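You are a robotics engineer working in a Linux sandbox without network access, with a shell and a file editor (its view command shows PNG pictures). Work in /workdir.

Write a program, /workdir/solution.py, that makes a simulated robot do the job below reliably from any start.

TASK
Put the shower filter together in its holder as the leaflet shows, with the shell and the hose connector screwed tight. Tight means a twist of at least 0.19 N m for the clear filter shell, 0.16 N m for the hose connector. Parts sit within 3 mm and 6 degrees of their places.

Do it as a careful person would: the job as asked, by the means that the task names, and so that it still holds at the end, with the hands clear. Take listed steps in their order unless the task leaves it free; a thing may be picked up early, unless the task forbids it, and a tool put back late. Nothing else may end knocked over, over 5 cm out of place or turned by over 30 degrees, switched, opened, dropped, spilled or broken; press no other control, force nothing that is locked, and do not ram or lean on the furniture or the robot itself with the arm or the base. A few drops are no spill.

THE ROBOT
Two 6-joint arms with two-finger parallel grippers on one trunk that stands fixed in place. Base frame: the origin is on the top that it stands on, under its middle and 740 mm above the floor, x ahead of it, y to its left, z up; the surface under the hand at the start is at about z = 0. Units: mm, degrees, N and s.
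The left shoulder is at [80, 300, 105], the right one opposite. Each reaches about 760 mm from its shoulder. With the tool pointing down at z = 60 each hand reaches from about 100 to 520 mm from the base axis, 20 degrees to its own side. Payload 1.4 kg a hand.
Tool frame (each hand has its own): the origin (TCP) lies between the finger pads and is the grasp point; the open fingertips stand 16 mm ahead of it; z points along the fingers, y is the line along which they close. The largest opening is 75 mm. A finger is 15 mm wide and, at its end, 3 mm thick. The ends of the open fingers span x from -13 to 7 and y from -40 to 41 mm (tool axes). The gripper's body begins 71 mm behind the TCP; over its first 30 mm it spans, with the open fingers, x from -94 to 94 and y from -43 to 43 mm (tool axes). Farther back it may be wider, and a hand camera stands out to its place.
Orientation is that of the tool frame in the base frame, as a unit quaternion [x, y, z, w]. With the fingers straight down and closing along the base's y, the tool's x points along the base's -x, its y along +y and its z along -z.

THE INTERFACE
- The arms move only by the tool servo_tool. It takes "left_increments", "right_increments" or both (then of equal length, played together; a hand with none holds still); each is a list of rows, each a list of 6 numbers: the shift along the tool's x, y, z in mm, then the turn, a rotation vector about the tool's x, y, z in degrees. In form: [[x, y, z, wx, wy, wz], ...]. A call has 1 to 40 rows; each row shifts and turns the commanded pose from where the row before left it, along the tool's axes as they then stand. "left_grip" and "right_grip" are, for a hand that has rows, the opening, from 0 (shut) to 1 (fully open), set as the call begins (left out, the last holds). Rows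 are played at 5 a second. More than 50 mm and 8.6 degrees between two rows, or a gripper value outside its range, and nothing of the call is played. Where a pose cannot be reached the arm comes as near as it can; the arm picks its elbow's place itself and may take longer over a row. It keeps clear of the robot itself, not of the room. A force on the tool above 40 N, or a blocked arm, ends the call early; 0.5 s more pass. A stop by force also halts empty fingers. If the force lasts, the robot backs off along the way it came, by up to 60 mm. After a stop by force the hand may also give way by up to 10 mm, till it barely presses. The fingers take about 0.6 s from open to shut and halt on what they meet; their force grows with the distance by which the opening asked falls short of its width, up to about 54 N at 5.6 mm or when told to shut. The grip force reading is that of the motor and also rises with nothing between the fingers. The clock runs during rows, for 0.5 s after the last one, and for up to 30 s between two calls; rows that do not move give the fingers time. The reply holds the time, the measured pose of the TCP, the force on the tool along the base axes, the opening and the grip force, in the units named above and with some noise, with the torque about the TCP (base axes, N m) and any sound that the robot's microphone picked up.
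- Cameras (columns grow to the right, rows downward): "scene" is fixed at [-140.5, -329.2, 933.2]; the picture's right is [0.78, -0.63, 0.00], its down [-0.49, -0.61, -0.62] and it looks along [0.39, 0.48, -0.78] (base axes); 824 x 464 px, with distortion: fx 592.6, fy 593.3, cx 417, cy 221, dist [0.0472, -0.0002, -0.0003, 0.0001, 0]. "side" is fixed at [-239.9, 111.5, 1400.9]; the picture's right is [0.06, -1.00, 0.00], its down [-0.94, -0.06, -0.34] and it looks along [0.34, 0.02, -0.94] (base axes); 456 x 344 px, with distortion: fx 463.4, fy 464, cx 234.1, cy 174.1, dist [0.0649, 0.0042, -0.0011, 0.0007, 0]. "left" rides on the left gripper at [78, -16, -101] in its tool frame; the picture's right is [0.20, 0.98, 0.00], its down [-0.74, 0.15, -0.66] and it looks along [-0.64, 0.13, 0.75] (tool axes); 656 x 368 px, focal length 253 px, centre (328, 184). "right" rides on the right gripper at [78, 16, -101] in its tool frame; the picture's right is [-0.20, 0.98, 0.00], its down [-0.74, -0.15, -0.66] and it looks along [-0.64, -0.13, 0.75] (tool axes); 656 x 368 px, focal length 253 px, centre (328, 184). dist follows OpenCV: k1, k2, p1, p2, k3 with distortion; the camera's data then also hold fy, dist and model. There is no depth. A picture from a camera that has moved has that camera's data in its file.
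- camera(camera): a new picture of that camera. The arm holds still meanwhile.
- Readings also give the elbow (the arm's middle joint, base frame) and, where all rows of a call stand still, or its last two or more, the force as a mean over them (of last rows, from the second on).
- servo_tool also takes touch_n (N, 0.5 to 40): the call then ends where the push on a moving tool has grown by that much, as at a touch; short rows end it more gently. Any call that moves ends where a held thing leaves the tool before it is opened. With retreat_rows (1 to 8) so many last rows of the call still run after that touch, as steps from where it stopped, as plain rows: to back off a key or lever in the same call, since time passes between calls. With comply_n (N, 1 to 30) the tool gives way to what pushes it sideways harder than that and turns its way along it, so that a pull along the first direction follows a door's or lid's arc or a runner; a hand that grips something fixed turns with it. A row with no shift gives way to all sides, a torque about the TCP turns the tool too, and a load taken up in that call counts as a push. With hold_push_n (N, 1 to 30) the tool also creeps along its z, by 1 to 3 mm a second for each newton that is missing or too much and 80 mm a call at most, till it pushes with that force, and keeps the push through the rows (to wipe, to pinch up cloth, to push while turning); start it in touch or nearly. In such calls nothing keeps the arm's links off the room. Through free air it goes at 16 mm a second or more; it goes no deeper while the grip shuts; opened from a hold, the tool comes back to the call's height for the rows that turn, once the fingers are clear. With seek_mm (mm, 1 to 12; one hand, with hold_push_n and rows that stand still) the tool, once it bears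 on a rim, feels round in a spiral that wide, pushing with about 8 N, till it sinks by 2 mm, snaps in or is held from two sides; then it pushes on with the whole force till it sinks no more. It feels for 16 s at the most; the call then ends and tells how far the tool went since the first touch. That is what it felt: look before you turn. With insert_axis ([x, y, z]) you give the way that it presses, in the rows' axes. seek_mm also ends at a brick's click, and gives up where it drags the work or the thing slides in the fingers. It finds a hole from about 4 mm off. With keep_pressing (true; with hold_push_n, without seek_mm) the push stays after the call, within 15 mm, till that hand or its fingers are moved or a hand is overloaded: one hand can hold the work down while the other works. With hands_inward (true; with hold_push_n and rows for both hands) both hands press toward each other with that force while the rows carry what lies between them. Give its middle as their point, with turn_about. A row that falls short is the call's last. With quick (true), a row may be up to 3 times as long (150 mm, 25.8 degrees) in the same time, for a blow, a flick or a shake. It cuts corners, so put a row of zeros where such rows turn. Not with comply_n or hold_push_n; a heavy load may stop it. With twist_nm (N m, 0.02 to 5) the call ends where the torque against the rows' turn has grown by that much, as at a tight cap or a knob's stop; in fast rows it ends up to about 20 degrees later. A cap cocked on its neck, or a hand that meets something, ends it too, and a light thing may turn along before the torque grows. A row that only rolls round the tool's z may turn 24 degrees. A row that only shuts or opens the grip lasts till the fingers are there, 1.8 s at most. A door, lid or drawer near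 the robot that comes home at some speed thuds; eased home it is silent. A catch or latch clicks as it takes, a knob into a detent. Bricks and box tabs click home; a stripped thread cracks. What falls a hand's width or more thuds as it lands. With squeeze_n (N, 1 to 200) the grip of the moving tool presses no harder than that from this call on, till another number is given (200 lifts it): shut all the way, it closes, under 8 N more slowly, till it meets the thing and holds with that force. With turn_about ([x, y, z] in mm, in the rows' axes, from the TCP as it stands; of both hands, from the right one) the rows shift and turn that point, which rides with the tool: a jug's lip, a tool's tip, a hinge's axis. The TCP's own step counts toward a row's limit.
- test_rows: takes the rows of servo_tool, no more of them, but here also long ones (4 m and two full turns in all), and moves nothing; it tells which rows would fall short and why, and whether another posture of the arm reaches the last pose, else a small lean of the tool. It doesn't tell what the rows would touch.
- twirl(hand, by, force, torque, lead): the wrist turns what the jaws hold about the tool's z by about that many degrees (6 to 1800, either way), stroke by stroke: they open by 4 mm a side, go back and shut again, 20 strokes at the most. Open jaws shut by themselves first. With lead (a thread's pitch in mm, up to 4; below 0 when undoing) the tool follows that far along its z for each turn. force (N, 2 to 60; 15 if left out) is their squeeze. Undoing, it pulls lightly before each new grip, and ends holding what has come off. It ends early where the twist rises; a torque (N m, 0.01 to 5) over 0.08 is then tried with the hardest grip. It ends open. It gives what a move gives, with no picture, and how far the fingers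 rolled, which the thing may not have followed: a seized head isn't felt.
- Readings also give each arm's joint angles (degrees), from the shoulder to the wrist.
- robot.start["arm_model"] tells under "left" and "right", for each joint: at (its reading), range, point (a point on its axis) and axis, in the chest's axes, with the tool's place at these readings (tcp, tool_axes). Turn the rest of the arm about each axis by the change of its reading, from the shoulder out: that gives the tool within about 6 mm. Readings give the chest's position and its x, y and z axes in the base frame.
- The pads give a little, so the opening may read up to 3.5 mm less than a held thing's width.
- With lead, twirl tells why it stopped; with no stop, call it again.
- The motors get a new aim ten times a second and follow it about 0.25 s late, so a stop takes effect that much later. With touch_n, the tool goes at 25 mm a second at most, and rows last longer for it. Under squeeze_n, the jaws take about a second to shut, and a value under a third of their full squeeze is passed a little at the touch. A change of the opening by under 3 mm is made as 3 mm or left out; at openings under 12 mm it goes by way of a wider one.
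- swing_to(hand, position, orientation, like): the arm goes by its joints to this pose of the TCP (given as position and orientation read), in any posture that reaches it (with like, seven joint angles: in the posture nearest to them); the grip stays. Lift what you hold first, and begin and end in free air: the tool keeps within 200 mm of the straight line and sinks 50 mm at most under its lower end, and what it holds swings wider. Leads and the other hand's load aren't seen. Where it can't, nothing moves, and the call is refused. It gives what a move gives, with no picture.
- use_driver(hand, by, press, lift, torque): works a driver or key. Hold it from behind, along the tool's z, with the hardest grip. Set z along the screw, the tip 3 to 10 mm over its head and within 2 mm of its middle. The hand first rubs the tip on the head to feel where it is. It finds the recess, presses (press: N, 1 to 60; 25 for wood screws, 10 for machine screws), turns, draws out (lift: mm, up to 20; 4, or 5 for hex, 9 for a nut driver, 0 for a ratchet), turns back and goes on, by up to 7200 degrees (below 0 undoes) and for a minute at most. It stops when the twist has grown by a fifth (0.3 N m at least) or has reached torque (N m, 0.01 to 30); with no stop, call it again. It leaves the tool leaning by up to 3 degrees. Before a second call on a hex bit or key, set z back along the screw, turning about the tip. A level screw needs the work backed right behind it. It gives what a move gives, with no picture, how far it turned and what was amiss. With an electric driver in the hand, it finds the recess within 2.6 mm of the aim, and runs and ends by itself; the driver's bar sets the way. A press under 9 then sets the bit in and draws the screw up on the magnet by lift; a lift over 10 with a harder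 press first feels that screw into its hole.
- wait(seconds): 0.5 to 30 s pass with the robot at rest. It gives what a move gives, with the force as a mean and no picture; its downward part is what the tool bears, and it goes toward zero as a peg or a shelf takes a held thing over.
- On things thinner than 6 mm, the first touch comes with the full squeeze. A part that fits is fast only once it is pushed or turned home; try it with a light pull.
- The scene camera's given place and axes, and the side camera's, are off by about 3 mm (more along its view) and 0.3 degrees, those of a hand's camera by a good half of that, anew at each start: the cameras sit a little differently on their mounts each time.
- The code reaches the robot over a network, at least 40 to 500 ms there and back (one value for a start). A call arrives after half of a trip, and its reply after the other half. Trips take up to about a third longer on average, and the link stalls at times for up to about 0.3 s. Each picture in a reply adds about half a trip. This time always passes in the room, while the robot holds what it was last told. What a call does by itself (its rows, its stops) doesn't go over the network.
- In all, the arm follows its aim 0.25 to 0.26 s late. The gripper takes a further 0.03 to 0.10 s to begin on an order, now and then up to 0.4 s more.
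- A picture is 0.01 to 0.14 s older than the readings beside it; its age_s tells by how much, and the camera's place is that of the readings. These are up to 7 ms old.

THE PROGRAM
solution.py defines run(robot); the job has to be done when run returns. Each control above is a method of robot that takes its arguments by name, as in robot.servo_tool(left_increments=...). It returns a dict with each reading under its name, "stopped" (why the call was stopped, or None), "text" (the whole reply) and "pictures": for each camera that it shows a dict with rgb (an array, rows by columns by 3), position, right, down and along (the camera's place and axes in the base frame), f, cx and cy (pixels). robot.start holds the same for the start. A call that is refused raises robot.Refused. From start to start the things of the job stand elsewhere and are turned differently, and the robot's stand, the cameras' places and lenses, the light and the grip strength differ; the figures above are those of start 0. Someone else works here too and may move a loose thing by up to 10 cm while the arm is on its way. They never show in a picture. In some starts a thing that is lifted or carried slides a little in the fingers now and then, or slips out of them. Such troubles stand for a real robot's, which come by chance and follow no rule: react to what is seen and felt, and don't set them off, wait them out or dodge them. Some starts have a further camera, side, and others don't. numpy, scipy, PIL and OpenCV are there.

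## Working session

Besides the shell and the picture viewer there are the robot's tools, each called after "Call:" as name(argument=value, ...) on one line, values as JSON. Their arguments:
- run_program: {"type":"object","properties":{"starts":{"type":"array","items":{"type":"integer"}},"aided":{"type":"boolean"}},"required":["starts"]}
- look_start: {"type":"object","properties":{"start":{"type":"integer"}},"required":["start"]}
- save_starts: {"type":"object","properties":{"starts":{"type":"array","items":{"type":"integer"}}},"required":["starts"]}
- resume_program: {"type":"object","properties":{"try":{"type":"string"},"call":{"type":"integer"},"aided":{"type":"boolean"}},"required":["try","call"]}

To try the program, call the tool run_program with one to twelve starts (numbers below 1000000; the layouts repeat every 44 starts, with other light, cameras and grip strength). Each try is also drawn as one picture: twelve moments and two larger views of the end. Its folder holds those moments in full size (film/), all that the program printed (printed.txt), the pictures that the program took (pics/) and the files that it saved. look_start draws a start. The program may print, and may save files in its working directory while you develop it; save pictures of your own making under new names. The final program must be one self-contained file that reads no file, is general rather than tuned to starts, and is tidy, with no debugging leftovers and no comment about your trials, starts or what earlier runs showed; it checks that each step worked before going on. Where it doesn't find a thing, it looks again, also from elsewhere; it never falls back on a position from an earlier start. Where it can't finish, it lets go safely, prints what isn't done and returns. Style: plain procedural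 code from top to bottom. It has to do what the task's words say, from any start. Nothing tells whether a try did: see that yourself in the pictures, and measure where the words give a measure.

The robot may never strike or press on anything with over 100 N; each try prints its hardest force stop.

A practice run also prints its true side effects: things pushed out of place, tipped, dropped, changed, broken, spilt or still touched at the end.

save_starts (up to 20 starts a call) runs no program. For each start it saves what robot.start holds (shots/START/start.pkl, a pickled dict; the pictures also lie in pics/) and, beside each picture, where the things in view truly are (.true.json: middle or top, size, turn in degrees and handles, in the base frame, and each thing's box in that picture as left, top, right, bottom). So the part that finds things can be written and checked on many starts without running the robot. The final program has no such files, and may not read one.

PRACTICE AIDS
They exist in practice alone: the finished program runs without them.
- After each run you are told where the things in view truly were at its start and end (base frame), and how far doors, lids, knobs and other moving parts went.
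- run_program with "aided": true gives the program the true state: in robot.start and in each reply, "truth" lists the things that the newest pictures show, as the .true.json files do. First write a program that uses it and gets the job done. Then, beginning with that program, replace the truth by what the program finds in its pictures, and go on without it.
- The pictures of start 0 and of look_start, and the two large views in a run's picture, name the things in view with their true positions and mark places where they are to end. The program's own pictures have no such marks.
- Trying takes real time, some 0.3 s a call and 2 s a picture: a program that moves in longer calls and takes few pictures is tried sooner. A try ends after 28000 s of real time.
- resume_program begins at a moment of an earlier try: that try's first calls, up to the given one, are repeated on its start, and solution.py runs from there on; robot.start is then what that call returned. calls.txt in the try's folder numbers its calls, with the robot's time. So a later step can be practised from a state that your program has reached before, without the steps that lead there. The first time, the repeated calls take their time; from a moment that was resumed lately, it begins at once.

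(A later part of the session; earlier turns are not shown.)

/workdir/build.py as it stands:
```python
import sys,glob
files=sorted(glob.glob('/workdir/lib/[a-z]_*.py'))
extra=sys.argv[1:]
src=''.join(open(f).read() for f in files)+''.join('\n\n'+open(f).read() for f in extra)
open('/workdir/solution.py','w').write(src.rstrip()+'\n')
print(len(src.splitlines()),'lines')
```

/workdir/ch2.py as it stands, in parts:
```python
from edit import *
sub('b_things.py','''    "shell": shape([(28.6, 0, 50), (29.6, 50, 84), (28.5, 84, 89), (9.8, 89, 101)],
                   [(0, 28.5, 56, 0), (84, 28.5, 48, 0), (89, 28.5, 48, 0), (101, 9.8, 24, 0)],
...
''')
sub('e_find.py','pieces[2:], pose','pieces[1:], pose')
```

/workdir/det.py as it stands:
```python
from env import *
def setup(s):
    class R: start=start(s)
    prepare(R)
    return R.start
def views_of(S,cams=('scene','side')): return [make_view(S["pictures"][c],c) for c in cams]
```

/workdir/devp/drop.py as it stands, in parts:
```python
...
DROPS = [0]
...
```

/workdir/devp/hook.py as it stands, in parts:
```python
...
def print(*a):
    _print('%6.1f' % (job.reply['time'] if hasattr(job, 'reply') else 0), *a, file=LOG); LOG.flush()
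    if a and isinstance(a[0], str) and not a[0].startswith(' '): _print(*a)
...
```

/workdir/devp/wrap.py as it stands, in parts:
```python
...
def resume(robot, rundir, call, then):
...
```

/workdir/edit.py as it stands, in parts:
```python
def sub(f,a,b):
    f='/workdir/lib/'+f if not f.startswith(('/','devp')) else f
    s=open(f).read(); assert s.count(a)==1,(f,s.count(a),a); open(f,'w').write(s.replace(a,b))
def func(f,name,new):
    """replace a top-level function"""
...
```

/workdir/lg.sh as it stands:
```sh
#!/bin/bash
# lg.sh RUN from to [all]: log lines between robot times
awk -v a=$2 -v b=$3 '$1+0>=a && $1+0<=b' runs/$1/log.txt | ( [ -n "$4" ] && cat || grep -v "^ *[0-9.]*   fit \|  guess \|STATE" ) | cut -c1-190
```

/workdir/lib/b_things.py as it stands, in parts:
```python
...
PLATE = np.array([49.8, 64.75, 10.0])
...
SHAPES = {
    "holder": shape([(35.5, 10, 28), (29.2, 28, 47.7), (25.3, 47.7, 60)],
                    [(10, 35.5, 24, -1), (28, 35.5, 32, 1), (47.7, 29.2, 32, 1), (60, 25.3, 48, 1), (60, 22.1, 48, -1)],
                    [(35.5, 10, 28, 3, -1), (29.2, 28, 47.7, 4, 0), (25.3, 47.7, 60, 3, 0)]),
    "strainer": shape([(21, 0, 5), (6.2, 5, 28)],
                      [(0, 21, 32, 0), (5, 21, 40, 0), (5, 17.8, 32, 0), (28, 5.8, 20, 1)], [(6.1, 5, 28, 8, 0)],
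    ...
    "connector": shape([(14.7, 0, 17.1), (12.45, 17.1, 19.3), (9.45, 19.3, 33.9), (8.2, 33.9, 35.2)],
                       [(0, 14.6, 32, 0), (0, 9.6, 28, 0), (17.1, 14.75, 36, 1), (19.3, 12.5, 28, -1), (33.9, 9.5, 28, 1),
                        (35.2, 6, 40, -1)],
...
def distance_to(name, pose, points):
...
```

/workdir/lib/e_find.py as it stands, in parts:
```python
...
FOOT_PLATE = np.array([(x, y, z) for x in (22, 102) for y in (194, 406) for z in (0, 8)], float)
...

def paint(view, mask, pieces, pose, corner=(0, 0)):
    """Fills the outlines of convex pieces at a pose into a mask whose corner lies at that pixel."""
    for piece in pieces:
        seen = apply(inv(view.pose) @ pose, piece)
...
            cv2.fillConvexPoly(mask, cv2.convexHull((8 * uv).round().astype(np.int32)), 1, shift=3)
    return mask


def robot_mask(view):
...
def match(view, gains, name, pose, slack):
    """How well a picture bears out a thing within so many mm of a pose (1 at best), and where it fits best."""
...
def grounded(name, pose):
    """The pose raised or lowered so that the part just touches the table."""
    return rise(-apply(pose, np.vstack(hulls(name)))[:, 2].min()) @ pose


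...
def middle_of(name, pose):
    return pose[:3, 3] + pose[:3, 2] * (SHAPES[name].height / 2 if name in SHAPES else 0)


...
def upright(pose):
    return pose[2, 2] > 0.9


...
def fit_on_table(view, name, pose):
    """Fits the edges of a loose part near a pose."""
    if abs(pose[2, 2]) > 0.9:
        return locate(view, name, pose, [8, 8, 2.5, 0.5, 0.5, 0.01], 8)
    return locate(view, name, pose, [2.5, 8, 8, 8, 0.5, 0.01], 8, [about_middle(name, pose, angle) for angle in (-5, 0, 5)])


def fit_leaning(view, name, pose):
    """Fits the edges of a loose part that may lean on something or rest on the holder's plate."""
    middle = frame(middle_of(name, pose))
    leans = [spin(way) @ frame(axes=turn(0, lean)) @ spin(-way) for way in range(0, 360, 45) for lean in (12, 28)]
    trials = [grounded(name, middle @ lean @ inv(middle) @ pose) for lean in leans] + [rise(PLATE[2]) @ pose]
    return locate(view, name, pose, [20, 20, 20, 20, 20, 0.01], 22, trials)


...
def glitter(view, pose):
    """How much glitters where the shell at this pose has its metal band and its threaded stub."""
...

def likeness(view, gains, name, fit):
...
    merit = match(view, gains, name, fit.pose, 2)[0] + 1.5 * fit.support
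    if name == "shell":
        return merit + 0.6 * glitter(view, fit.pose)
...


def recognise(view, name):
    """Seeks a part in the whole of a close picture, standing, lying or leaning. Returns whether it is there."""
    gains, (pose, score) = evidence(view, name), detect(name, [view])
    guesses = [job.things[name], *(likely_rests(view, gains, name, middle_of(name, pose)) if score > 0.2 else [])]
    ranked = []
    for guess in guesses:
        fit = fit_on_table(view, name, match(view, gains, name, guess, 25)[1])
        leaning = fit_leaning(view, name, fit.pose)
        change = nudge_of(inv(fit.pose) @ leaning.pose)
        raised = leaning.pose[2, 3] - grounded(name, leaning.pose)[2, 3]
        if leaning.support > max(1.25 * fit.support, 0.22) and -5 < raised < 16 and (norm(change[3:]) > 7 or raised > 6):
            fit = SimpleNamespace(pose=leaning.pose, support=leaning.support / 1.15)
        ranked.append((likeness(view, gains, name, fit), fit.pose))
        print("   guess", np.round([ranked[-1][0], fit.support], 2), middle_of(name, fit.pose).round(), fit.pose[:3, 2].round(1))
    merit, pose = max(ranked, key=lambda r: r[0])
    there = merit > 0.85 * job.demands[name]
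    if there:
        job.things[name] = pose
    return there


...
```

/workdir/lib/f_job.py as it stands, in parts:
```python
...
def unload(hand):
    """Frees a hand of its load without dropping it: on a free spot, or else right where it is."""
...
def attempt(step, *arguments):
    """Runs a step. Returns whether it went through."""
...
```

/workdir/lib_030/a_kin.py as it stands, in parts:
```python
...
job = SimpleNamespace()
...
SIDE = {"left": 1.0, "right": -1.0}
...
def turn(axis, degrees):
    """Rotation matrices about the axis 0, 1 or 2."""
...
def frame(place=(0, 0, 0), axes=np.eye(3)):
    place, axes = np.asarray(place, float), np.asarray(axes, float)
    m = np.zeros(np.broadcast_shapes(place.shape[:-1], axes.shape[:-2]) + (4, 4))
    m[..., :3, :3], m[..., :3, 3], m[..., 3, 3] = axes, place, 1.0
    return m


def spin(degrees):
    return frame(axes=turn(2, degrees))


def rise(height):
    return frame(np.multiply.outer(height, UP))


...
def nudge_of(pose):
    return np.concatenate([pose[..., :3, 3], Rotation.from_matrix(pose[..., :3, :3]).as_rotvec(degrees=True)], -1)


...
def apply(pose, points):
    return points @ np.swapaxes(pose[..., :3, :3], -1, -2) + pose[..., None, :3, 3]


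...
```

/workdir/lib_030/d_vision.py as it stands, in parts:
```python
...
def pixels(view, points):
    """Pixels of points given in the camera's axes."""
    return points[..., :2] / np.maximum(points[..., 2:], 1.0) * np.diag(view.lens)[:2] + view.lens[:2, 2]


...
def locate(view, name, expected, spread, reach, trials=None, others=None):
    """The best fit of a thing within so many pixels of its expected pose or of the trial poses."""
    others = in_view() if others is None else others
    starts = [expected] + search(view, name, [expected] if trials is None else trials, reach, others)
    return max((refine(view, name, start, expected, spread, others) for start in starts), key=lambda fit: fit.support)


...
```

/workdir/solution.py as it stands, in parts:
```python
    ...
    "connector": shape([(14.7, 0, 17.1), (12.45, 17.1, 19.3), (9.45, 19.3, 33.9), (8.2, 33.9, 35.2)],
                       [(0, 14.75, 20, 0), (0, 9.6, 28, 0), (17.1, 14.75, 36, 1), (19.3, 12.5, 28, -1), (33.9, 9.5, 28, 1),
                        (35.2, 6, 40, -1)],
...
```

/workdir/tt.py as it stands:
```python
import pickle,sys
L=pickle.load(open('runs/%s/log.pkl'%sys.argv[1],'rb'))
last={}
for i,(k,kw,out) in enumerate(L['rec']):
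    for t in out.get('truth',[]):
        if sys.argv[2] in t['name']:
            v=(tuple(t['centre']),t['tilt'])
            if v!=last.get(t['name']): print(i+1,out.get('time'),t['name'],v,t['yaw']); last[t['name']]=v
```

View /workdir/v/a.png

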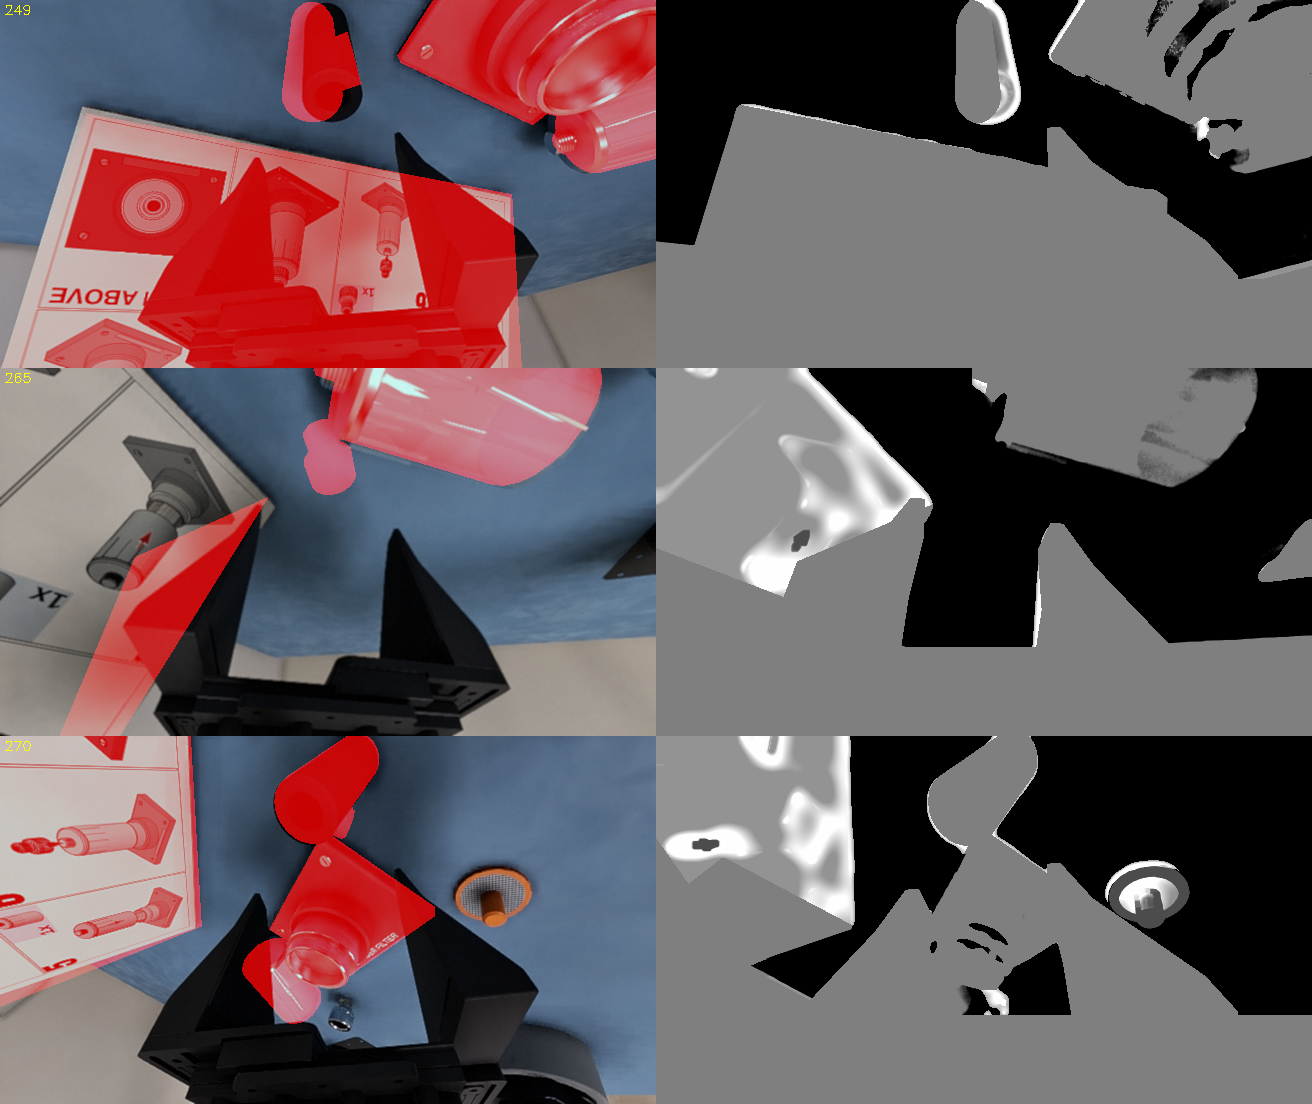

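```bash
cd /workdir && cat > e1.py <<'E'
from edit import *
func('e_find.py','paint','''
def paint(view, mask, pieces, pose, corner=(0, 0)):
    """Fills the outlines of convex pieces at a pose into a mask whose corner lies at that pixel."""
    for piece in pieces:
        seen = apply(inv(view.pose) @ pose, piece)
        front, back = seen[seen[:, 2] > 20], seen[seen[:, 2] <= 20, None]
        if len(front):
            cuts = front + (back - front) * (front[:, 2:] - 20) / (front[:, 2:] - back[..., 2:])
            uv = (pixels(view, np.vstack([front, *cuts])) - corner).clip(-15000, 15000)
            cv2.fillConvexPoly(mask, cv2.convexHull((8 * uv).round().astype(np.int32)), 1, shift=3)
    return mask
''')
func('e_find.py','likeness','''
def likeness(view, gains, name, fit):
    """How well a close picture bears a fit out. A fallen connector mirrors the table and so has faint edges."""
    merit = match(view, gains, name, fit.pose, 2)[0] + 1.5 * fit.support
    if name == "shell":
        return merit + 0.6 * glitter(view, fit.pose)
    return merit + (0.05 if upright(fit.pose) else 0.15 if name == "connector" else 0.0)
''')
sub('b_things.py','[(0, 14.75, 20, 0), (0, 9.6, 28, 0),','[(0, 14.6, 32, 0), (0, 9.6, 28, 0),')
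E
python3 e1.py; export OMP_NUM_THREADS=1; (python3 rc3.py connector 031_start8 031_start13 024_start16 > o1.txt 2>&1 &  python3 rc3.py connector 031_start2 031_start1606 030_start8 030_start1606 > o2.txt 2>&1; wait); cut -c1-150 o1.txt o2.txt | grep "BAD\|start2 \|^[0-9]"
```

```text
49 0
    031_start2 76 [291.0, -222.0, 15.0] 90 True 14 90    guess [1.08 0.25] [ 282. -233.   14.] [0.6 0.8 0. ]
    031_start2 97 [299.0, -222.0, 14.0] 108 True 10 108    guess [1.22 0.22] [ 295. -231.   17.] [ 0.5  0.8 -0.3]
BAD 031_start2 163 [160.0, 105.0, 18.0] 180 False 153 108    guess [0.26 0.05] [285.  46.  14.] [ 0.4  0.9 -0.3]
BAD 031_start2 169 [160.0, 105.0, 18.0] 180 True 11 141    guess [1.38 0.25] [156.  94.  15.] [ 0.3 -0.6 -0.8]
    031_start2 176 [160.0, 105.0, 18.0] 180 True 15 180    guess [1.29 0.26] [148. 113.  19.] [ 0.  0. -1.]
BAD 031_start2 183 [160.0, 105.0, 18.0] 180 True 15 30    guess [1.25 0.15] [150. 116.  27.] [ 0.1 -0.5  0.9]
BAD 031_start2 188 [160.0, 105.0, 18.0] 180 True 504 180    guess [0.87 0.33] [ 166. -399.    6.] [-0.  0. -1.]
BAD 031_start2 191 [160.0, 105.0, 18.0] 180 False 21 129    guess [0.25 0.06] [134. 182.  19.] [-0.3  0.7 -0.6]
    031_start2 198 [160.0, 105.0, 18.0] 180 True 9 180    guess [1.3  0.28] [155.  98.  18.] [-0. -0. -1.]
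    031_start2 201 [160.0, 105.0, 18.0] 180 True 9 180    guess [0.91 0.33] [157.  97.  20.] [ 0.  0. -1.]
    031_start2 203 [160.0, 105.0, 18.0] 180 True 5 180    guess [1.32 0.22] [159. 100.  15.] [-0. -0. -1.]
BAD 031_start2 207 [160.0, 105.0, 18.0] 180 False 5 28    guess [0.56 0.28] [198. 158.  10.] [-0.8  0.6  0. ]
BAD 031_start2 210 [160.0, 105.0, 18.0] 180 True 213 90    guess [0.94 0.14] [296. 270.  16.] [-0.5 -0.8 -0. ]
BAD 031_start2 214 [160.0, 105.0, 18.0] 180 False 169 90    guess [-0.63  0.01] [266. 255.   9.] [-0.9  0.5  0. ]
BAD 031_start2 219 [160.0, 105.0, 18.0] 180 True 19 138    guess [1.29 0.24] [171.  89.  15.] [ 0.5 -0.5 -0.7]
BAD 031_start2 238 [165.0, 119.0, 18.0] 180 True 25 139    guess [1.34 0.21] [181. 100.   4.] [ 0.4 -0.5 -0.8]
BAD 031_start2 249 [165.0, 119.0, 18.0] 180 True 288 90    guess [1.06 0.52] [ 329. -118.   14.] [ 0.6 -0.8 -0. ]
BAD 031_start2 255 [165.0, 119.0, 18.0] 180 False 271 0    guess [0.44 0.26] [ 322. -105.   18.] [-0. -0.  1.]
BAD 031_start2 265 [165.0, 119.0, 18.0] 180 False 157 90    guess [0.09 0.  ] [289.  96.  15.] [-0.2 -1.   0. ]
BAD 031_start2 270 [165.0, 119.0, 18.0] 180 False 261 90    guess [0.17 0.02] [307. -95.  15.] [-1.  -0.2 -0. ]
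BAD 031_start2 276 [165.0, 119.0, 18.0] 180 False 153 108    guess [0.28 0.07] [283.  52.  14.] [ 0.6  0.7 -0.3]
BAD 031_start2 281 [165.0, 119.0, 18.0] 180 False 293 108    guess [0.78 0.45] [ 303. -126.   24.] [ 0.9  0.4 -0. ]
BAD 031_start2 287 [165.0, 119.0, 18.0] 180 False 145 108    guess [-0.45  0.03] [175.  -5.  17.] [-0.7 -0.7 -0.3]
    031_start2 323 [165.0, 119.0, 18.0] 180 True 8 180    guess [1.3  0.33] [166. 111.  19.] [ 0. -0. -1.]
47 17
```

```bash
cd /workdir && cat > e1.py <<'E'
from edit import *
func('e_find.py','fit_leaning','''
def fit_leaning(view, name, flat):
    """Betters the fit of a loose part where it leans on a thing or on the robot, or rests on the holder's plate."""
    middle = frame(middle_of(name, flat.pose))
    gaps = [distance_to(other, pose, middle[:3, 3]) for other, pose in job.things.items() if other != name]
    if min(gaps + [middle[0, 3] - FOOT_PLATE[:, 0].max()]) > np.hypot(SHAPES[name].radius, SHAPES[name].height / 2) + 8:
        return flat
    leans = [spin(way) @ frame(axes=turn(0, lean)) @ spin(-way) for way in range(0, 360, 45) for lean in (12, 28)]
    trials = [grounded(name, middle @ lean @ inv(middle) @ flat.pose) for lean in leans] + [rise(PLATE[2]) @ flat.pose]
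    fit = locate(view, name, flat.pose, [20, 20, 20, 20, 20, 0.01], 22, trials)
    turned, raised = norm(nudge_of(inv(flat.pose) @ fit.pose)[3:]), fit.pose[2, 3] - grounded(name, fit.pose)[2, 3]
    if fit.support > max(1.25 * flat.support, 0.22) and -5 < raised < 16 and (turned > 7 or raised > 6):
        return SimpleNamespace(pose=fit.pose, support=fit.support / 1.15)
    return flat
''')
sub('e_find.py','''        fit = fit_on_table(view, name, match(view, gains, name, guess, 25)[1])
        leaning = fit_leaning(view, name, fit.pose)
        change = nudge_of(inv(fit.pose) @ leaning.pose)
        raised = leaning.pose[2, 3] - grounded(name, leaning.pose)[2, 3]
        if leaning.support > max(1.25 * fit.support, 0.22) and -5 < raised < 16 and (norm(change[3:]) > 7 or raised > 6):
            fit = SimpleNamespace(pose=leaning.pose, support=leaning.support / 1.15)
''','''        fit = fit_leaning(view, name, fit_on_table(view, name, match(view, gains, name, guess, 25)[1]))
''')
E
python3 e1.py; export OMP_NUM_THREADS=1; (python3 rc3.py connector 031_start2 > o1.txt 2>&1 &  python3 rc3.py sleeve 030_start1303 026_start21 030_start1606 > o2.txt 2>&1; python3 rc3.py core 030_start1707 029_start3 021_start5 >> o2.txt 2>&1; wait); cut -c1-150 o1.txt o2.txt 
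```

```text
    031_start2 76 [291.0, -222.0, 15.0] 90 True 14 90    guess [1.08 0.25] [ 282. -233.   14.] [0.6 0.8 0. ]
    031_start2 97 [299.0, -222.0, 14.0] 108 True 10 108    guess [1.22 0.22] [ 295. -231.   17.] [ 0.5  0.8 -0.3]
BAD 031_start2 163 [160.0, 105.0, 18.0] 180 False 153 108    guess [0.26 0.05] [285.  46.  14.] [ 0.4  0.9 -0.3]
    031_start2 169 [160.0, 105.0, 18.0] 180 True 11 180    guess [1.17 0.23] [150. 107.  19.] [-0. -0. -1.]
    031_start2 176 [160.0, 105.0, 18.0] 180 True 15 180    guess [1.29 0.26] [148. 113.  19.] [ 0.  0. -1.]
BAD 031_start2 183 [160.0, 105.0, 18.0] 180 True 15 30    guess [1.25 0.15] [150. 116.  27.] [ 0.1 -0.5  0.9]
BAD 031_start2 188 [160.0, 105.0, 18.0] 180 True 504 180    guess [0.87 0.33] [ 166. -399.    6.] [-0.  0. -1.]
BAD 031_start2 191 [160.0, 105.0, 18.0] 180 False 21 129    guess [0.25 0.06] [134. 182.  19.] [-0.3  0.7 -0.6]
    031_start2 198 [160.0, 105.0, 18.0] 180 True 9 180    guess [1.3  0.28] [155.  98.  18.] [-0. -0. -1.]
    031_start2 201 [160.0, 105.0, 18.0] 180 True 9 180    guess [0.91 0.33] [157.  97.  20.] [ 0.  0. -1.]
    031_start2 203 [160.0, 105.0, 18.0] 180 True 5 180    guess [1.32 0.22] [159. 100.  15.] [-0. -0. -1.]
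BAD 031_start2 207 [160.0, 105.0, 18.0] 180 False 5 28    guess [0.56 0.28] [198. 158.  10.] [-0.8  0.6  0. ]
BAD 031_start2 210 [160.0, 105.0, 18.0] 180 True 213 90    guess [0.94 0.14] [296. 270.  16.] [-0.5 -0.8 -0. ]
BAD 031_start2 214 [160.0, 105.0, 18.0] 180 False 169 90    guess [-0.63  0.01] [266. 255.   9.] [-0.9  0.5  0. ]
    031_start2 219 [160.0, 105.0, 18.0] 180 True 8 180    guess [1.24 0.28] [161.  97.  19.] [ 0. -0. -1.]
BAD 031_start2 238 [165.0, 119.0, 18.0] 180 True 25 139    guess [1.34 0.21] [181. 100.   4.] [ 0.4 -0.5 -0.8]
BAD 031_start2 249 [165.0, 119.0, 18.0] 180 True 288 90    guess [1.06 0.52] [ 329. -118.   14.] [ 0.6 -0.8 -0. ]
BAD 031_start2 255 [165.0, 119.0, 18.0] 180 False 271 0    guess [0.44 0.26] [ 322. -105.   18.] [-0. -0.  1.]
BAD 031_start2 265 [165.0, 119.0, 18.0] 180 False 157 90    guess [0.09 0.  ] [289.  96.  15.] [-0.2 -1.   0. ]
BAD 031_start2 270 [165.0, 119.0, 18.0] 180 False 261 90    guess [0.17 0.02] [307. -95.  15.] [-1.  -0.2 -0. ]
BAD 031_start2 276 [165.0, 119.0, 18.0] 180 False 153 108    guess [0.28 0.07] [283.  52.  14.] [ 0.6  0.7 -0.3]
BAD 031_start2 281 [165.0, 119.0, 18.0] 180 False 293 108    guess [0.78 0.45] [ 303. -126.   24.] [ 0.9  0.4 -0. ]
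BAD 031_start2 287 [165.0, 119.0, 18.0] 180 False 145 108    guess [-0.45  0.03] [175.  -5.  17.] [-0.7 -0.7 -0.3]
    031_start2 323 [165.0, 119.0, 18.0] 180 True 8 180    guess [1.3  0.33] [166. 111.  19.] [ 0. -0. -1.]
27 15
BAD 026_start21 353 [217.0, 482.0, 308.0] 24 False 359 90    guess [-0.51  0.07] [486. 200.  21.] [1. 0. 0.]
BAD 026_start21 363 [274.0, 562.0, 20.0] 90 False 660 90    guess [0.07 0.09] [552.  -8.  19.] [-0.9  0.5 -0. ]
BAD 026_start21 378 [274.0, 562.0, 20.0] 90 False 336 90    guess [0.44 0.26] [521. 332.  21.] [0. 1. 0.]
    026_start21 410 [274.0, 562.0, 20.0] 90 True 15 90    guess [1.65 0.55] [286. 553.  26.] [-0.6 -0.8  0. ]
BAD 026_start21 413 [274.0, 562.0, 20.0] 90 False 15 90    guess [0.18 0.1 ] [273. 531.  21.] [-0.5 -0.9  0. ]
BAD 026_start21 416 [274.0, 562.0, 20.0] 90 False 15 90    guess [-0.31  0.04] [256. 501.  25.] [-0.6 -0.8  0. ]
    026_start21 429 [283.0, 450.0, 38.0] 180 True 9 1    guess [1.25 0.37] [291. 445.  37.] [-0.  0.  1.]
    030_start1303 199 [271.0, -101.0, 20.0] 90 True 4 90    guess [1.59 0.47] [ 275. -104.   22.] [-0.4  0.9 -0. ]
    030_start1303 224 [312.0, -153.0, 20.0] 90 True 4 90    guess [1.38 0.38] [ 313. -157.   22.] [-0.3  0.9 -0. ]
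    030_start1303 256 [480.0, 74.0, 20.0] 90 True 6 90    guess [1.52 0.47] [483.  79.  20.] [ 0.1 -1.  -0. ]
    030_start1303 277 [296.0, 299.0, 38.0] 180 True 1 0    guess [0.98 0.3 ] [295. 300.  35.] [ 0. -0.  1.]
    030_start1606 156 [410.0, -388.0, 20.0] 90 True 2 90    guess [1.61 0.53] [ 408. -387.   18.] [ 0.7 -0.7 -0. ]
    030_start1606 183 [321.0, -448.0, 20.0] 90 True 2 90    guess [1.58 0.5 ] [ 319. -449.   21.] [ 1.   0.2 -0. ]
    030_start1606 202 [290.0, -355.0, 38.0] 180 True 1 0    guess [1.02 0.32] [ 290. -356.   36.] [0. 0. 1.]
20 5
    029_start3 102 [349.0, 171.0, 13.0] 90 True 2 90    guess [1.44 0.4 ] [348. 172.  11.] [ 0.3  1.  -0. ]
    029_start3 104 [349.0, 171.0, 13.0] 90 True 2 90    guess [1.48 0.53] [347. 170.  14.] [-0.3 -1.   0. ]
    029_start3 122 [401.0, 249.0, 38.0] 180 True 2 1    guess [1.64 0.58] [402. 247.  37.] [-0. -0.  1.]
    030_start1707 106 [148.0, 190.0, 13.0] 90 True 3 90    guess [1.61 0.58] [151. 191.  11.] [ 0.7 -0.7 -0. ]
    030_start1707 147 [352.0, -302.0, 13.0] 90 True 9 90    guess [1.59 0.61] [ 344. -307.   14.] [ 1.  -0.2 -0. ]
14 0
```

```bash
cd /workdir && grep STATE runs/031_start2/log.txt | head -20; cat > devp/x3.py <<'E'
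def exp2():
    job.things.pop('connector', None); job.passed = []; job.tried['connector'] = []
    for k, name in enumerate(['connector'] * 5):
        for n in range(8):
            before = DROPS[0]
            if not attempt(fetch, name):
                for hand in SIDE: unload(hand)
            if DROPS[0] > before: break
        print('ROUND', k, name, 'fetches', n + 1, DROPS[0] > before)
def run(robot): resume(robot, '031_start2', 174, exp2)
E
```

```text
 138.6   STATE 38 ('connector',)
 178.1   STATE 53 ('strainer',)
 224.5   STATE 71 ('connector',)
 274.3   STATE 93 ('connector',)
 345.3   STATE 121 ('connector',)
 377.8   STATE 138 ('strainer',)
 411.4   STATE 155 ('connector',)
 491.4   STATE 174 ('connector',)
 513.7   STATE 180 ('connector',)
 561.9   STATE 195 ('connector',)
 584.3   STATE 201 ('connector',)
 617.5   STATE 211 ('connector',)
 669.3   STATE 236 ('connector',)
 672.3   STATE 238 ('connector',)
 913.5   STATE 297 ('strainer',)
 956.2   STATE 317 ('connector',)
1024.6   STATE 343 ('strainer',)
```

```bash
cd /workdir && python3 build.py devp/hook.py devp/wrap.py devp/drop.py devp/x3.py
```

```text
2014 lines
```

Call:
resume_program(try="031_start2", call=174, aided=true)

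```text
start 2: the program ran to its end; ended at 1123 s after 299 calls; force stops 0; side effects: sf inlet was dropped, not set down; picture: runs/032_start2/film.png
truly, at the start (base frame, mm): filter strainer middle [216.0, -373.0, 14.0], turned 1.0 degrees; carbon core middle [306.0, -123.0, 38.0], turned -140.0 degrees; pleated sleeve middle [298.0, -263.0, 38.0], turned 92.0 degrees; clear filter shell middle [263.0, 100.0, 29.0], turned 141.0 degrees; hose connector middle [43.0, -108.0, 18.0], turned -85.0 degrees; leaflet middle [500.0, -48.0, 133.0], turned -85.0 degrees
truly, at the end (base frame, mm): filter strainer middle [186.0, -109.0, 14.0], turned -129.0 degrees; carbon core middle [306.0, -123.0, 38.0], turned -140.0 degrees; pleated sleeve middle [312.0, -386.0, 38.0], turned -7.0 degrees; clear filter shell middle [263.0, 100.0, 29.0], turned 141.0 degrees; hose connector middle [325.0, 249.0, 15.0], turned 51.0 degrees; leaflet middle [500.0, -48.0, 133.0], turned -85.0 degrees
Trouble: stopped in row 6 (left hand): the held thing left the tool; the commanded pose is now the measured one
Trouble: dropped on purpose
ROUND 0 connector fetches 4 True
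Trouble: dropped on purpose
ROUND 1 connector fetches 1 True
Trouble: stopped in row 6 (left hand): the held thing left the tool; the commanded pose is now the measured one
Trouble: the fingers missed the connector
Trouble: dropped on purpose
ROUND 2 connector fetches 5 True
Trouble: dropped on purpose
ROUND 3 connector fetches 3 True
Trouble: dropped on purpose
ROUND 4 connector fetches 1 True
```

```bash
cd /workdir && ./lg.sh 032_start2 0 1200 | grep "plan\|Trouble\|READY\|ROUND\|detect\|dip"; python3 tt.py 032_start2 connector | awk '{printf "%s %s %s%s%s %s | ", $1,$2,$5,$6,$7,$8} NR%3==0{print ""}'
```

```text
 499.3   detect connector pic 3 ['scene', 'side'] 0.38 (array([155., 105.,  18.]), array([0., 0., 1.])) []
 508.0   detect connector pic 5 ['left'] 0.70 (array([158.,  98.,  15.]), array([0.8, 0.5, 0. ])) []
 508.0  plan connector left -130 False 207 lying
 554.2    dip [309.  310.5  17.6] 12.463160188299913 [-0.44, 0.44, 3.5]
 561.6   detect connector pic 28 ['left'] 0.59 (array([296., 299.,  14.]), array([-0.8, -0.5, -0.3])) [([301.0, 305.0, 14.0], 108)]
 561.6  plan connector left 70 False 121 lying
 607.1    dip [345.  298.4   2.5] -1.9723038931126737 [-4.12, -0.37, 6.29]
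 613.8   detect connector pic 51 ['left'] 0.73 (array([324., 304.,  18.]), array([0., 0., 1.])) [([325.0, 307.0, 18.0], 0)]
 613.8  plan connector left 20 True 12 upright
 627.9 Trouble: stopped in row 6 (left hand): the held thing left the tool; the commanded pose is now the measured one
 637.2    dip [294.3 299.9  -1.9] -7.0 [-1.78, -0.26, 5.47]
 643.1   detect connector pic 69 ['left'] 0.67 (array([297., 302.,  18.]), array([0., 0., 1.])) [([298.0, 306.0, 18.0], 0)]
 643.1  plan connector left 20 True 18 upright
 662.9   READY connector [295. 298.  36.] 4 ([298.0, 304.0, 40.0], 0)
 673.1 Trouble: dropped on purpose
 673.1 ROUND 0 connector fetches 4 True
 679.9   detect connector pic 86 ['scene', 'side'] 1.50 (array([430., 208.,  14.]), array([ 0.8,  0.5, -0.3])) [([430.0, 218.0, 18.0], 0)]
 686.2   detect connector pic 88 ['left'] 0.69 (array([427., 210.,  18.]), array([0., 0., 1.])) [([430.0, 218.0, 18.0], 0)]
 686.2  plan connector left 25 True 34 upright
 716.8   READY connector [421. 209.  28.] 4 ([425.0, 216.0, 31.0], 2)
 722.2 Trouble: dropped on purpose
 722.2 ROUND 1 connector fetches 1 True
 727.4   detect connector pic 109 ['scene', 'side'] 1.43 (array([620., 281.,  15.]), array([-1. ,  0.3,  0. ])) [([635.0, 292.0, 15.0], 90)]
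 734.9   detect connector pic 111 ['left'] 0.60 (array([627., 281.,  18.]), array([0., 0., 1.])) [([635.0, 292.0, 15.0], 90)]
 734.9  plan connector left 120 False 238 lying
 778.3 Trouble: stopped in row 6 (left hand): the held thing left the tool; the commanded pose is now the measured one
 786.7   detect connector pic 139 ['scene', 'side'] 1.31 (array([643., 273.,  15.]), array([ 0.9, -0.4,  0. ])) [([652.0, 287.0, 14.0], 108)]
 794.2   detect connector pic 141 ['left'] 0.00 None [([652.0, 287.0, 14.0], 108)]
 798.7   detect connector pic 143 ['left'] 0.00 None [([652.0, 287.0, 14.0], 108)]
 798.7  plan connector left 120 False 230 lying
 824.3 Trouble: the fingers missed the connector
 829.2   detect connector pic 160 ['left'] 0.00 None [([653.0, 280.0, 14.0], 108)]
 834.0   detect connector pic 162 ['left'] 0.00 None [([653.0, 280.0, 14.0], 108)]
 834.0  plan connector left 135 False 260 lying
 871.2    dip [296.2 282.1  13.1] 12.463160188299916 [-0.93, 0.65, 2.26]
 880.5   detect connector pic 184 ['left'] 0.81 (array([296., 287.,  14.]), array([-0. , -1. , -0.3])) [([297.0, 295.0, 14.0], 108)]
 880.5  plan connector left 70 False 120 lying
 918.6    dip [346.8 299.6   1.4] -1.9723038931126737 [-3.84, -0.21, 6.37]
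 925.3   detect connector pic 203 ['left'] 0.74 (array([335., 294.,  18.]), array([0., 0., 1.])) [([335.0, 298.0, 18.0], 0)]
 925.3  plan connector left 20 True 13 upright
 948.2   READY connector [330. 289.  35.] 4 ([333.0, 296.0, 38.0], 0)
 954.8 Trouble: dropped on purpose
 954.8 ROUND 2 connector fetches 5 True
 959.4   detect connector pic 222 ['scene', 'side'] 0.75 (array([393., 253.,  18.]), array([ 0., -0., -1.])) [([333.0, 296.0, 38.0], 0)]
 965.3   detect connector pic 224 ['left'] 0.70 (array([395., 261.,  14.]), array([-0.5,  0.8, -0.3])) [([333.0, 296.0, 38.0], 0)]
 965.3  plan connector left -130 False 204 lying
 994.8    dip [309.2 312.7  20.2] 12.463160188299916 [0.47, 1.53, 6.61]
1002.4   detect connector pic 242 ['left'] 0.59 (array([295., 302.,  14.]), array([-0.7, -0.6, -0.3])) [([301.0, 307.0, 14.0], 108)]
1002.4  plan connector left 70 False 113 lying
1044.8    dip [348.6 299.8   3.8] -1.9723038931126702 [-3.34, -0.05, 4.01]
1051.7   detect connector pic 263 ['left'] 0.74 (array([345., 303.,  18.]), array([0., 0., 1.])) [([346.0, 307.0, 18.0], 0)]
1051.7  plan connector left 20 True 14 upright
1072.5   READY connector [341. 297.  33.] 4 ([344.0, 305.0, 37.0], 0)
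1080.4 Trouble: dropped on purpose
1080.4 ROUND 3 connector fetches 3 True
1085.6   detect connector pic 281 ['scene', 'side'] 0.81 (array([425., 271.,  15.]), array([0.8, 0.5, 0. ])) [([426.0, 285.0, 18.0], 0)]
1091.7   detect connector pic 283 ['left'] 0.72 (array([426., 280.,  18.]), array([0., 0., 1.])) [([426.0, 285.0, 18.0], 0)]
1091.7  plan connector left 20 True 22 upright
1114.1   READY connector [422. 276.  27.] 5 ([425.0, 283.0, 31.0], 1)
1122.7 Trouble: dropped on purpose
1122.7 ROUND 4 connector fetches 1 True
17 533.6 ((148.0,115.0,18.0), 180) | 18 535.2 ((146.0,117.0,36.0), 180) | 20 544.7 ((330.0,282.0,189.0), 143) | 
21 549.7 ((306.0,310.0,37.0), 108) | 23 551.9 ((305.0,308.0,24.0), 107) | 24 554.2 ((301.0,306.0,14.0), 105) | 
25 555.8 ((295.0,310.0,14.0), 108) | 26 557.8 ((301.0,305.0,14.0), 108) | 41 589.9 ((300.0,305.0,32.0), 108) | 
43 599.1 ((343.0,303.0,49.0), 44) | 44 602.5 ((354.0,304.0,43.0), 31) | 46 604.7 ((348.0,305.0,32.0), 31) | 
47 607.1 ((345.0,305.0,23.0), 33) | 48 608.6 ((325.0,307.0,18.0), 0) | 58 626.3 ((325.0,306.0,18.0), 0) | 
59 627.9 ((327.0,305.0,18.0), 1) | 62 632.7 ((307.0,305.0,18.0), 1) | 64 634.8 ((301.0,306.0,28.0), 4) | 
65 637.2 ((297.0,306.0,18.0), 1) | 66 638.8 ((298.0,306.0,18.0), 0) | 79 661.3 ((298.0,304.0,18.0), 0) | 
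80 662.9 ((298.0,304.0,40.0), 0) | 82 671.3 ((290.0,174.0,114.0), 21) | 83 673.1 ((430.0,218.0,18.0), 0) | 
102 715.0 ((427.0,216.0,18.0), 1) | 103 716.8 ((425.0,216.0,31.0), 2) | 105 720.4 ((465.0,238.0,165.0), 27) | 
106 722.2 ((635.0,292.0,15.0), 90) | 131 773.4 ((641.0,292.0,14.0), 108) | 132 775.0 ((642.0,292.0,31.0), 108) | 
134 778.3 ((652.0,287.0,14.0), 108) | 156 820.9 ((653.0,280.0,14.0), 107) | 157 822.3 ((653.0,280.0,14.0), 108) | 
173 852.6 ((653.0,281.0,14.0), 108) | 174 854.2 ((652.0,281.0,33.0), 107) | 176 863.5 ((345.0,279.0,177.0), 81) | 
177 866.9 ((298.0,304.0,32.0), 87) | 179 868.8 ((305.0,298.0,27.0), 93) | 180 871.2 ((300.0,299.0,15.0), 93) | 
181 872.8 ((297.0,295.0,14.0), 108) | 193 903.2 ((298.0,294.0,35.0), 108) | 195 912.4 ((351.0,302.0,41.0), 34) | 
196 914.0 ((354.0,304.0,43.0), 31) | 198 916.2 ((347.0,304.0,33.0), 31) | 199 918.6 ((347.0,304.0,23.0), 35) | 
200 920.1 ((335.0,298.0,18.0), 0) | 215 946.4 ((335.0,296.0,18.0), 0) | 216 948.2 ((333.0,296.0,38.0), 0) | 
218 953.0 ((286.0,213.0,174.0), 17) | 219 954.8 ((393.0,267.0,18.0), 180) | 232 979.9 ((393.0,265.0,18.0), 180) | 
233 981.6 ((390.0,266.0,34.0), 179) | 235 990.0 ((306.0,310.0,36.0), 105) | 237 992.4 ((304.0,309.0,19.0), 105) | 
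238 994.8 ((302.0,309.0,14.0), 102) | 239 996.4 ((301.0,307.0,14.0), 108) | 252 1025.8 ((300.0,308.0,14.0), 108) | 
253 1027.6 ((298.0,309.0,33.0), 108) | 255 1036.9 ((346.0,302.0,48.0), 42) | 256 1040.5 ((356.0,305.0,40.0), 25) | 
258 1042.4 ((357.0,307.0,29.0), 23) | 259 1044.8 ((358.0,307.0,22.0), 24) | 260 1046.4 ((346.0,307.0,18.0), 0) | 
274 1070.8 ((346.0,305.0,18.0), 0) | 275 1072.5 ((344.0,305.0,37.0), 0) | 277 1078.6 ((317.0,164.0,155.0), 21) | 
278 1080.4 ((426.0,285.0,18.0), 0) | 295 1112.5 ((426.0,283.0,18.0), 0) | 296 1114.1 ((425.0,283.0,31.0), 1) | 
298 1120.9 ((362.0,222.0,92.0), 44) | 299 1122.7 ((325.0,249.0,15.0), 90) | 
```

```bash
cd /workdir && cat det2.py; cat so2.py; ls shots | wc -l
```

```text
from det import *
import time
cams=sys.argv[1].split(','); ss=eval(sys.argv[2]); H={}
for s in ss:
    S=setup(s); T={NAMES.get(n,n):truepose(t) for n,t in truth(s).items()}
    t0=time.time(); V=views_of(S,cams); out=f'{s:2d}'
    for name in ['leaflet','holder','strainer','sleeve','core','shell','connector']:
        p,sc=detect(name,V)
        if p is None: out+=f' | {name[:3]} none      '; continue
        if sc>0.4: job.things[name]=p
        if name=='holder': H[s]=(p,sc); out+=f' | hol {sc:.2f} {p[0,3]:3.0f},{p[1,3]:4.0f},{np.degrees(np.arctan2(p[1,0],p[0,0])):3.0f}'; continue
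        if name not in T: out+=f' | {name[:3]} {sc:.2f}  ?? '; continue
        m=rise(SHAPES[name].height/2 if name in SHAPES else 0); e=norm((p@m-T[name]@m)[:2,3]); k=2 if name=='shell' else 0
        a=np.degrees(np.arccos(np.clip(p[:3,k]@T[name][:3,k],-1,1)))
        out+=f' | {name[:3]} {sc:.2f} {e:3.0f}'+('!' if e>15 and sc>.4 else ' ')+(f'{a:3.0f}' if name in('shell','leaflet') else '')
    print(out,f'{time.time()-t0:.0f}s',flush=True)

from env import *
import re
for d in sorted(sum([glob.glob('runs/'+a+'*') for a in sys.argv[1:]],[])):
    L=loadrun(d); row=[]
    log=open(d+'/log.txt').read()
    pics=[int(m) for m in re.findall(r'>> review_stack \[\] call (\d+)',log)]+[F['pic'] for F in L['fits'] if F['caller']=='screw']
    for k in sorted(set(pics)):
        v=snapview(L,k); S=list(job.seated)
        if not S: continue
        n=S[-1]; arm=job.arms[v.camera]; c=len(arm.sightings); sight_holder(v)
        f=locate(v,n,seat_of(n),[1.5,1.5,6,1,1,.01],14); z0=f.pose[2,3]-SHAPES[n].seat
        if len(arm.sightings)>c:
            v.pose=frame(job.things["holder"][:3, 3] - (v.pose @ arm.sightings[-1][2])[:3, 3]) @ v.pose
        f=locate(v,n,seat_of(n),[1.5,1.5,6,1,1,.01],14); z1=f.pose[2,3]-SHAPES[n].seat
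        g,t=seek_on_holder(v,n)
        row.append('%s %4.1f %4.1f %4.1f%s'%(n[:3],z0,z1,g.pose[2,3]-SHAPES[n].seat,' ' if len(arm.sightings)>c else '?'))
    print(d[5:].ljust(12),'|'.join(row),flush=True)
64
```

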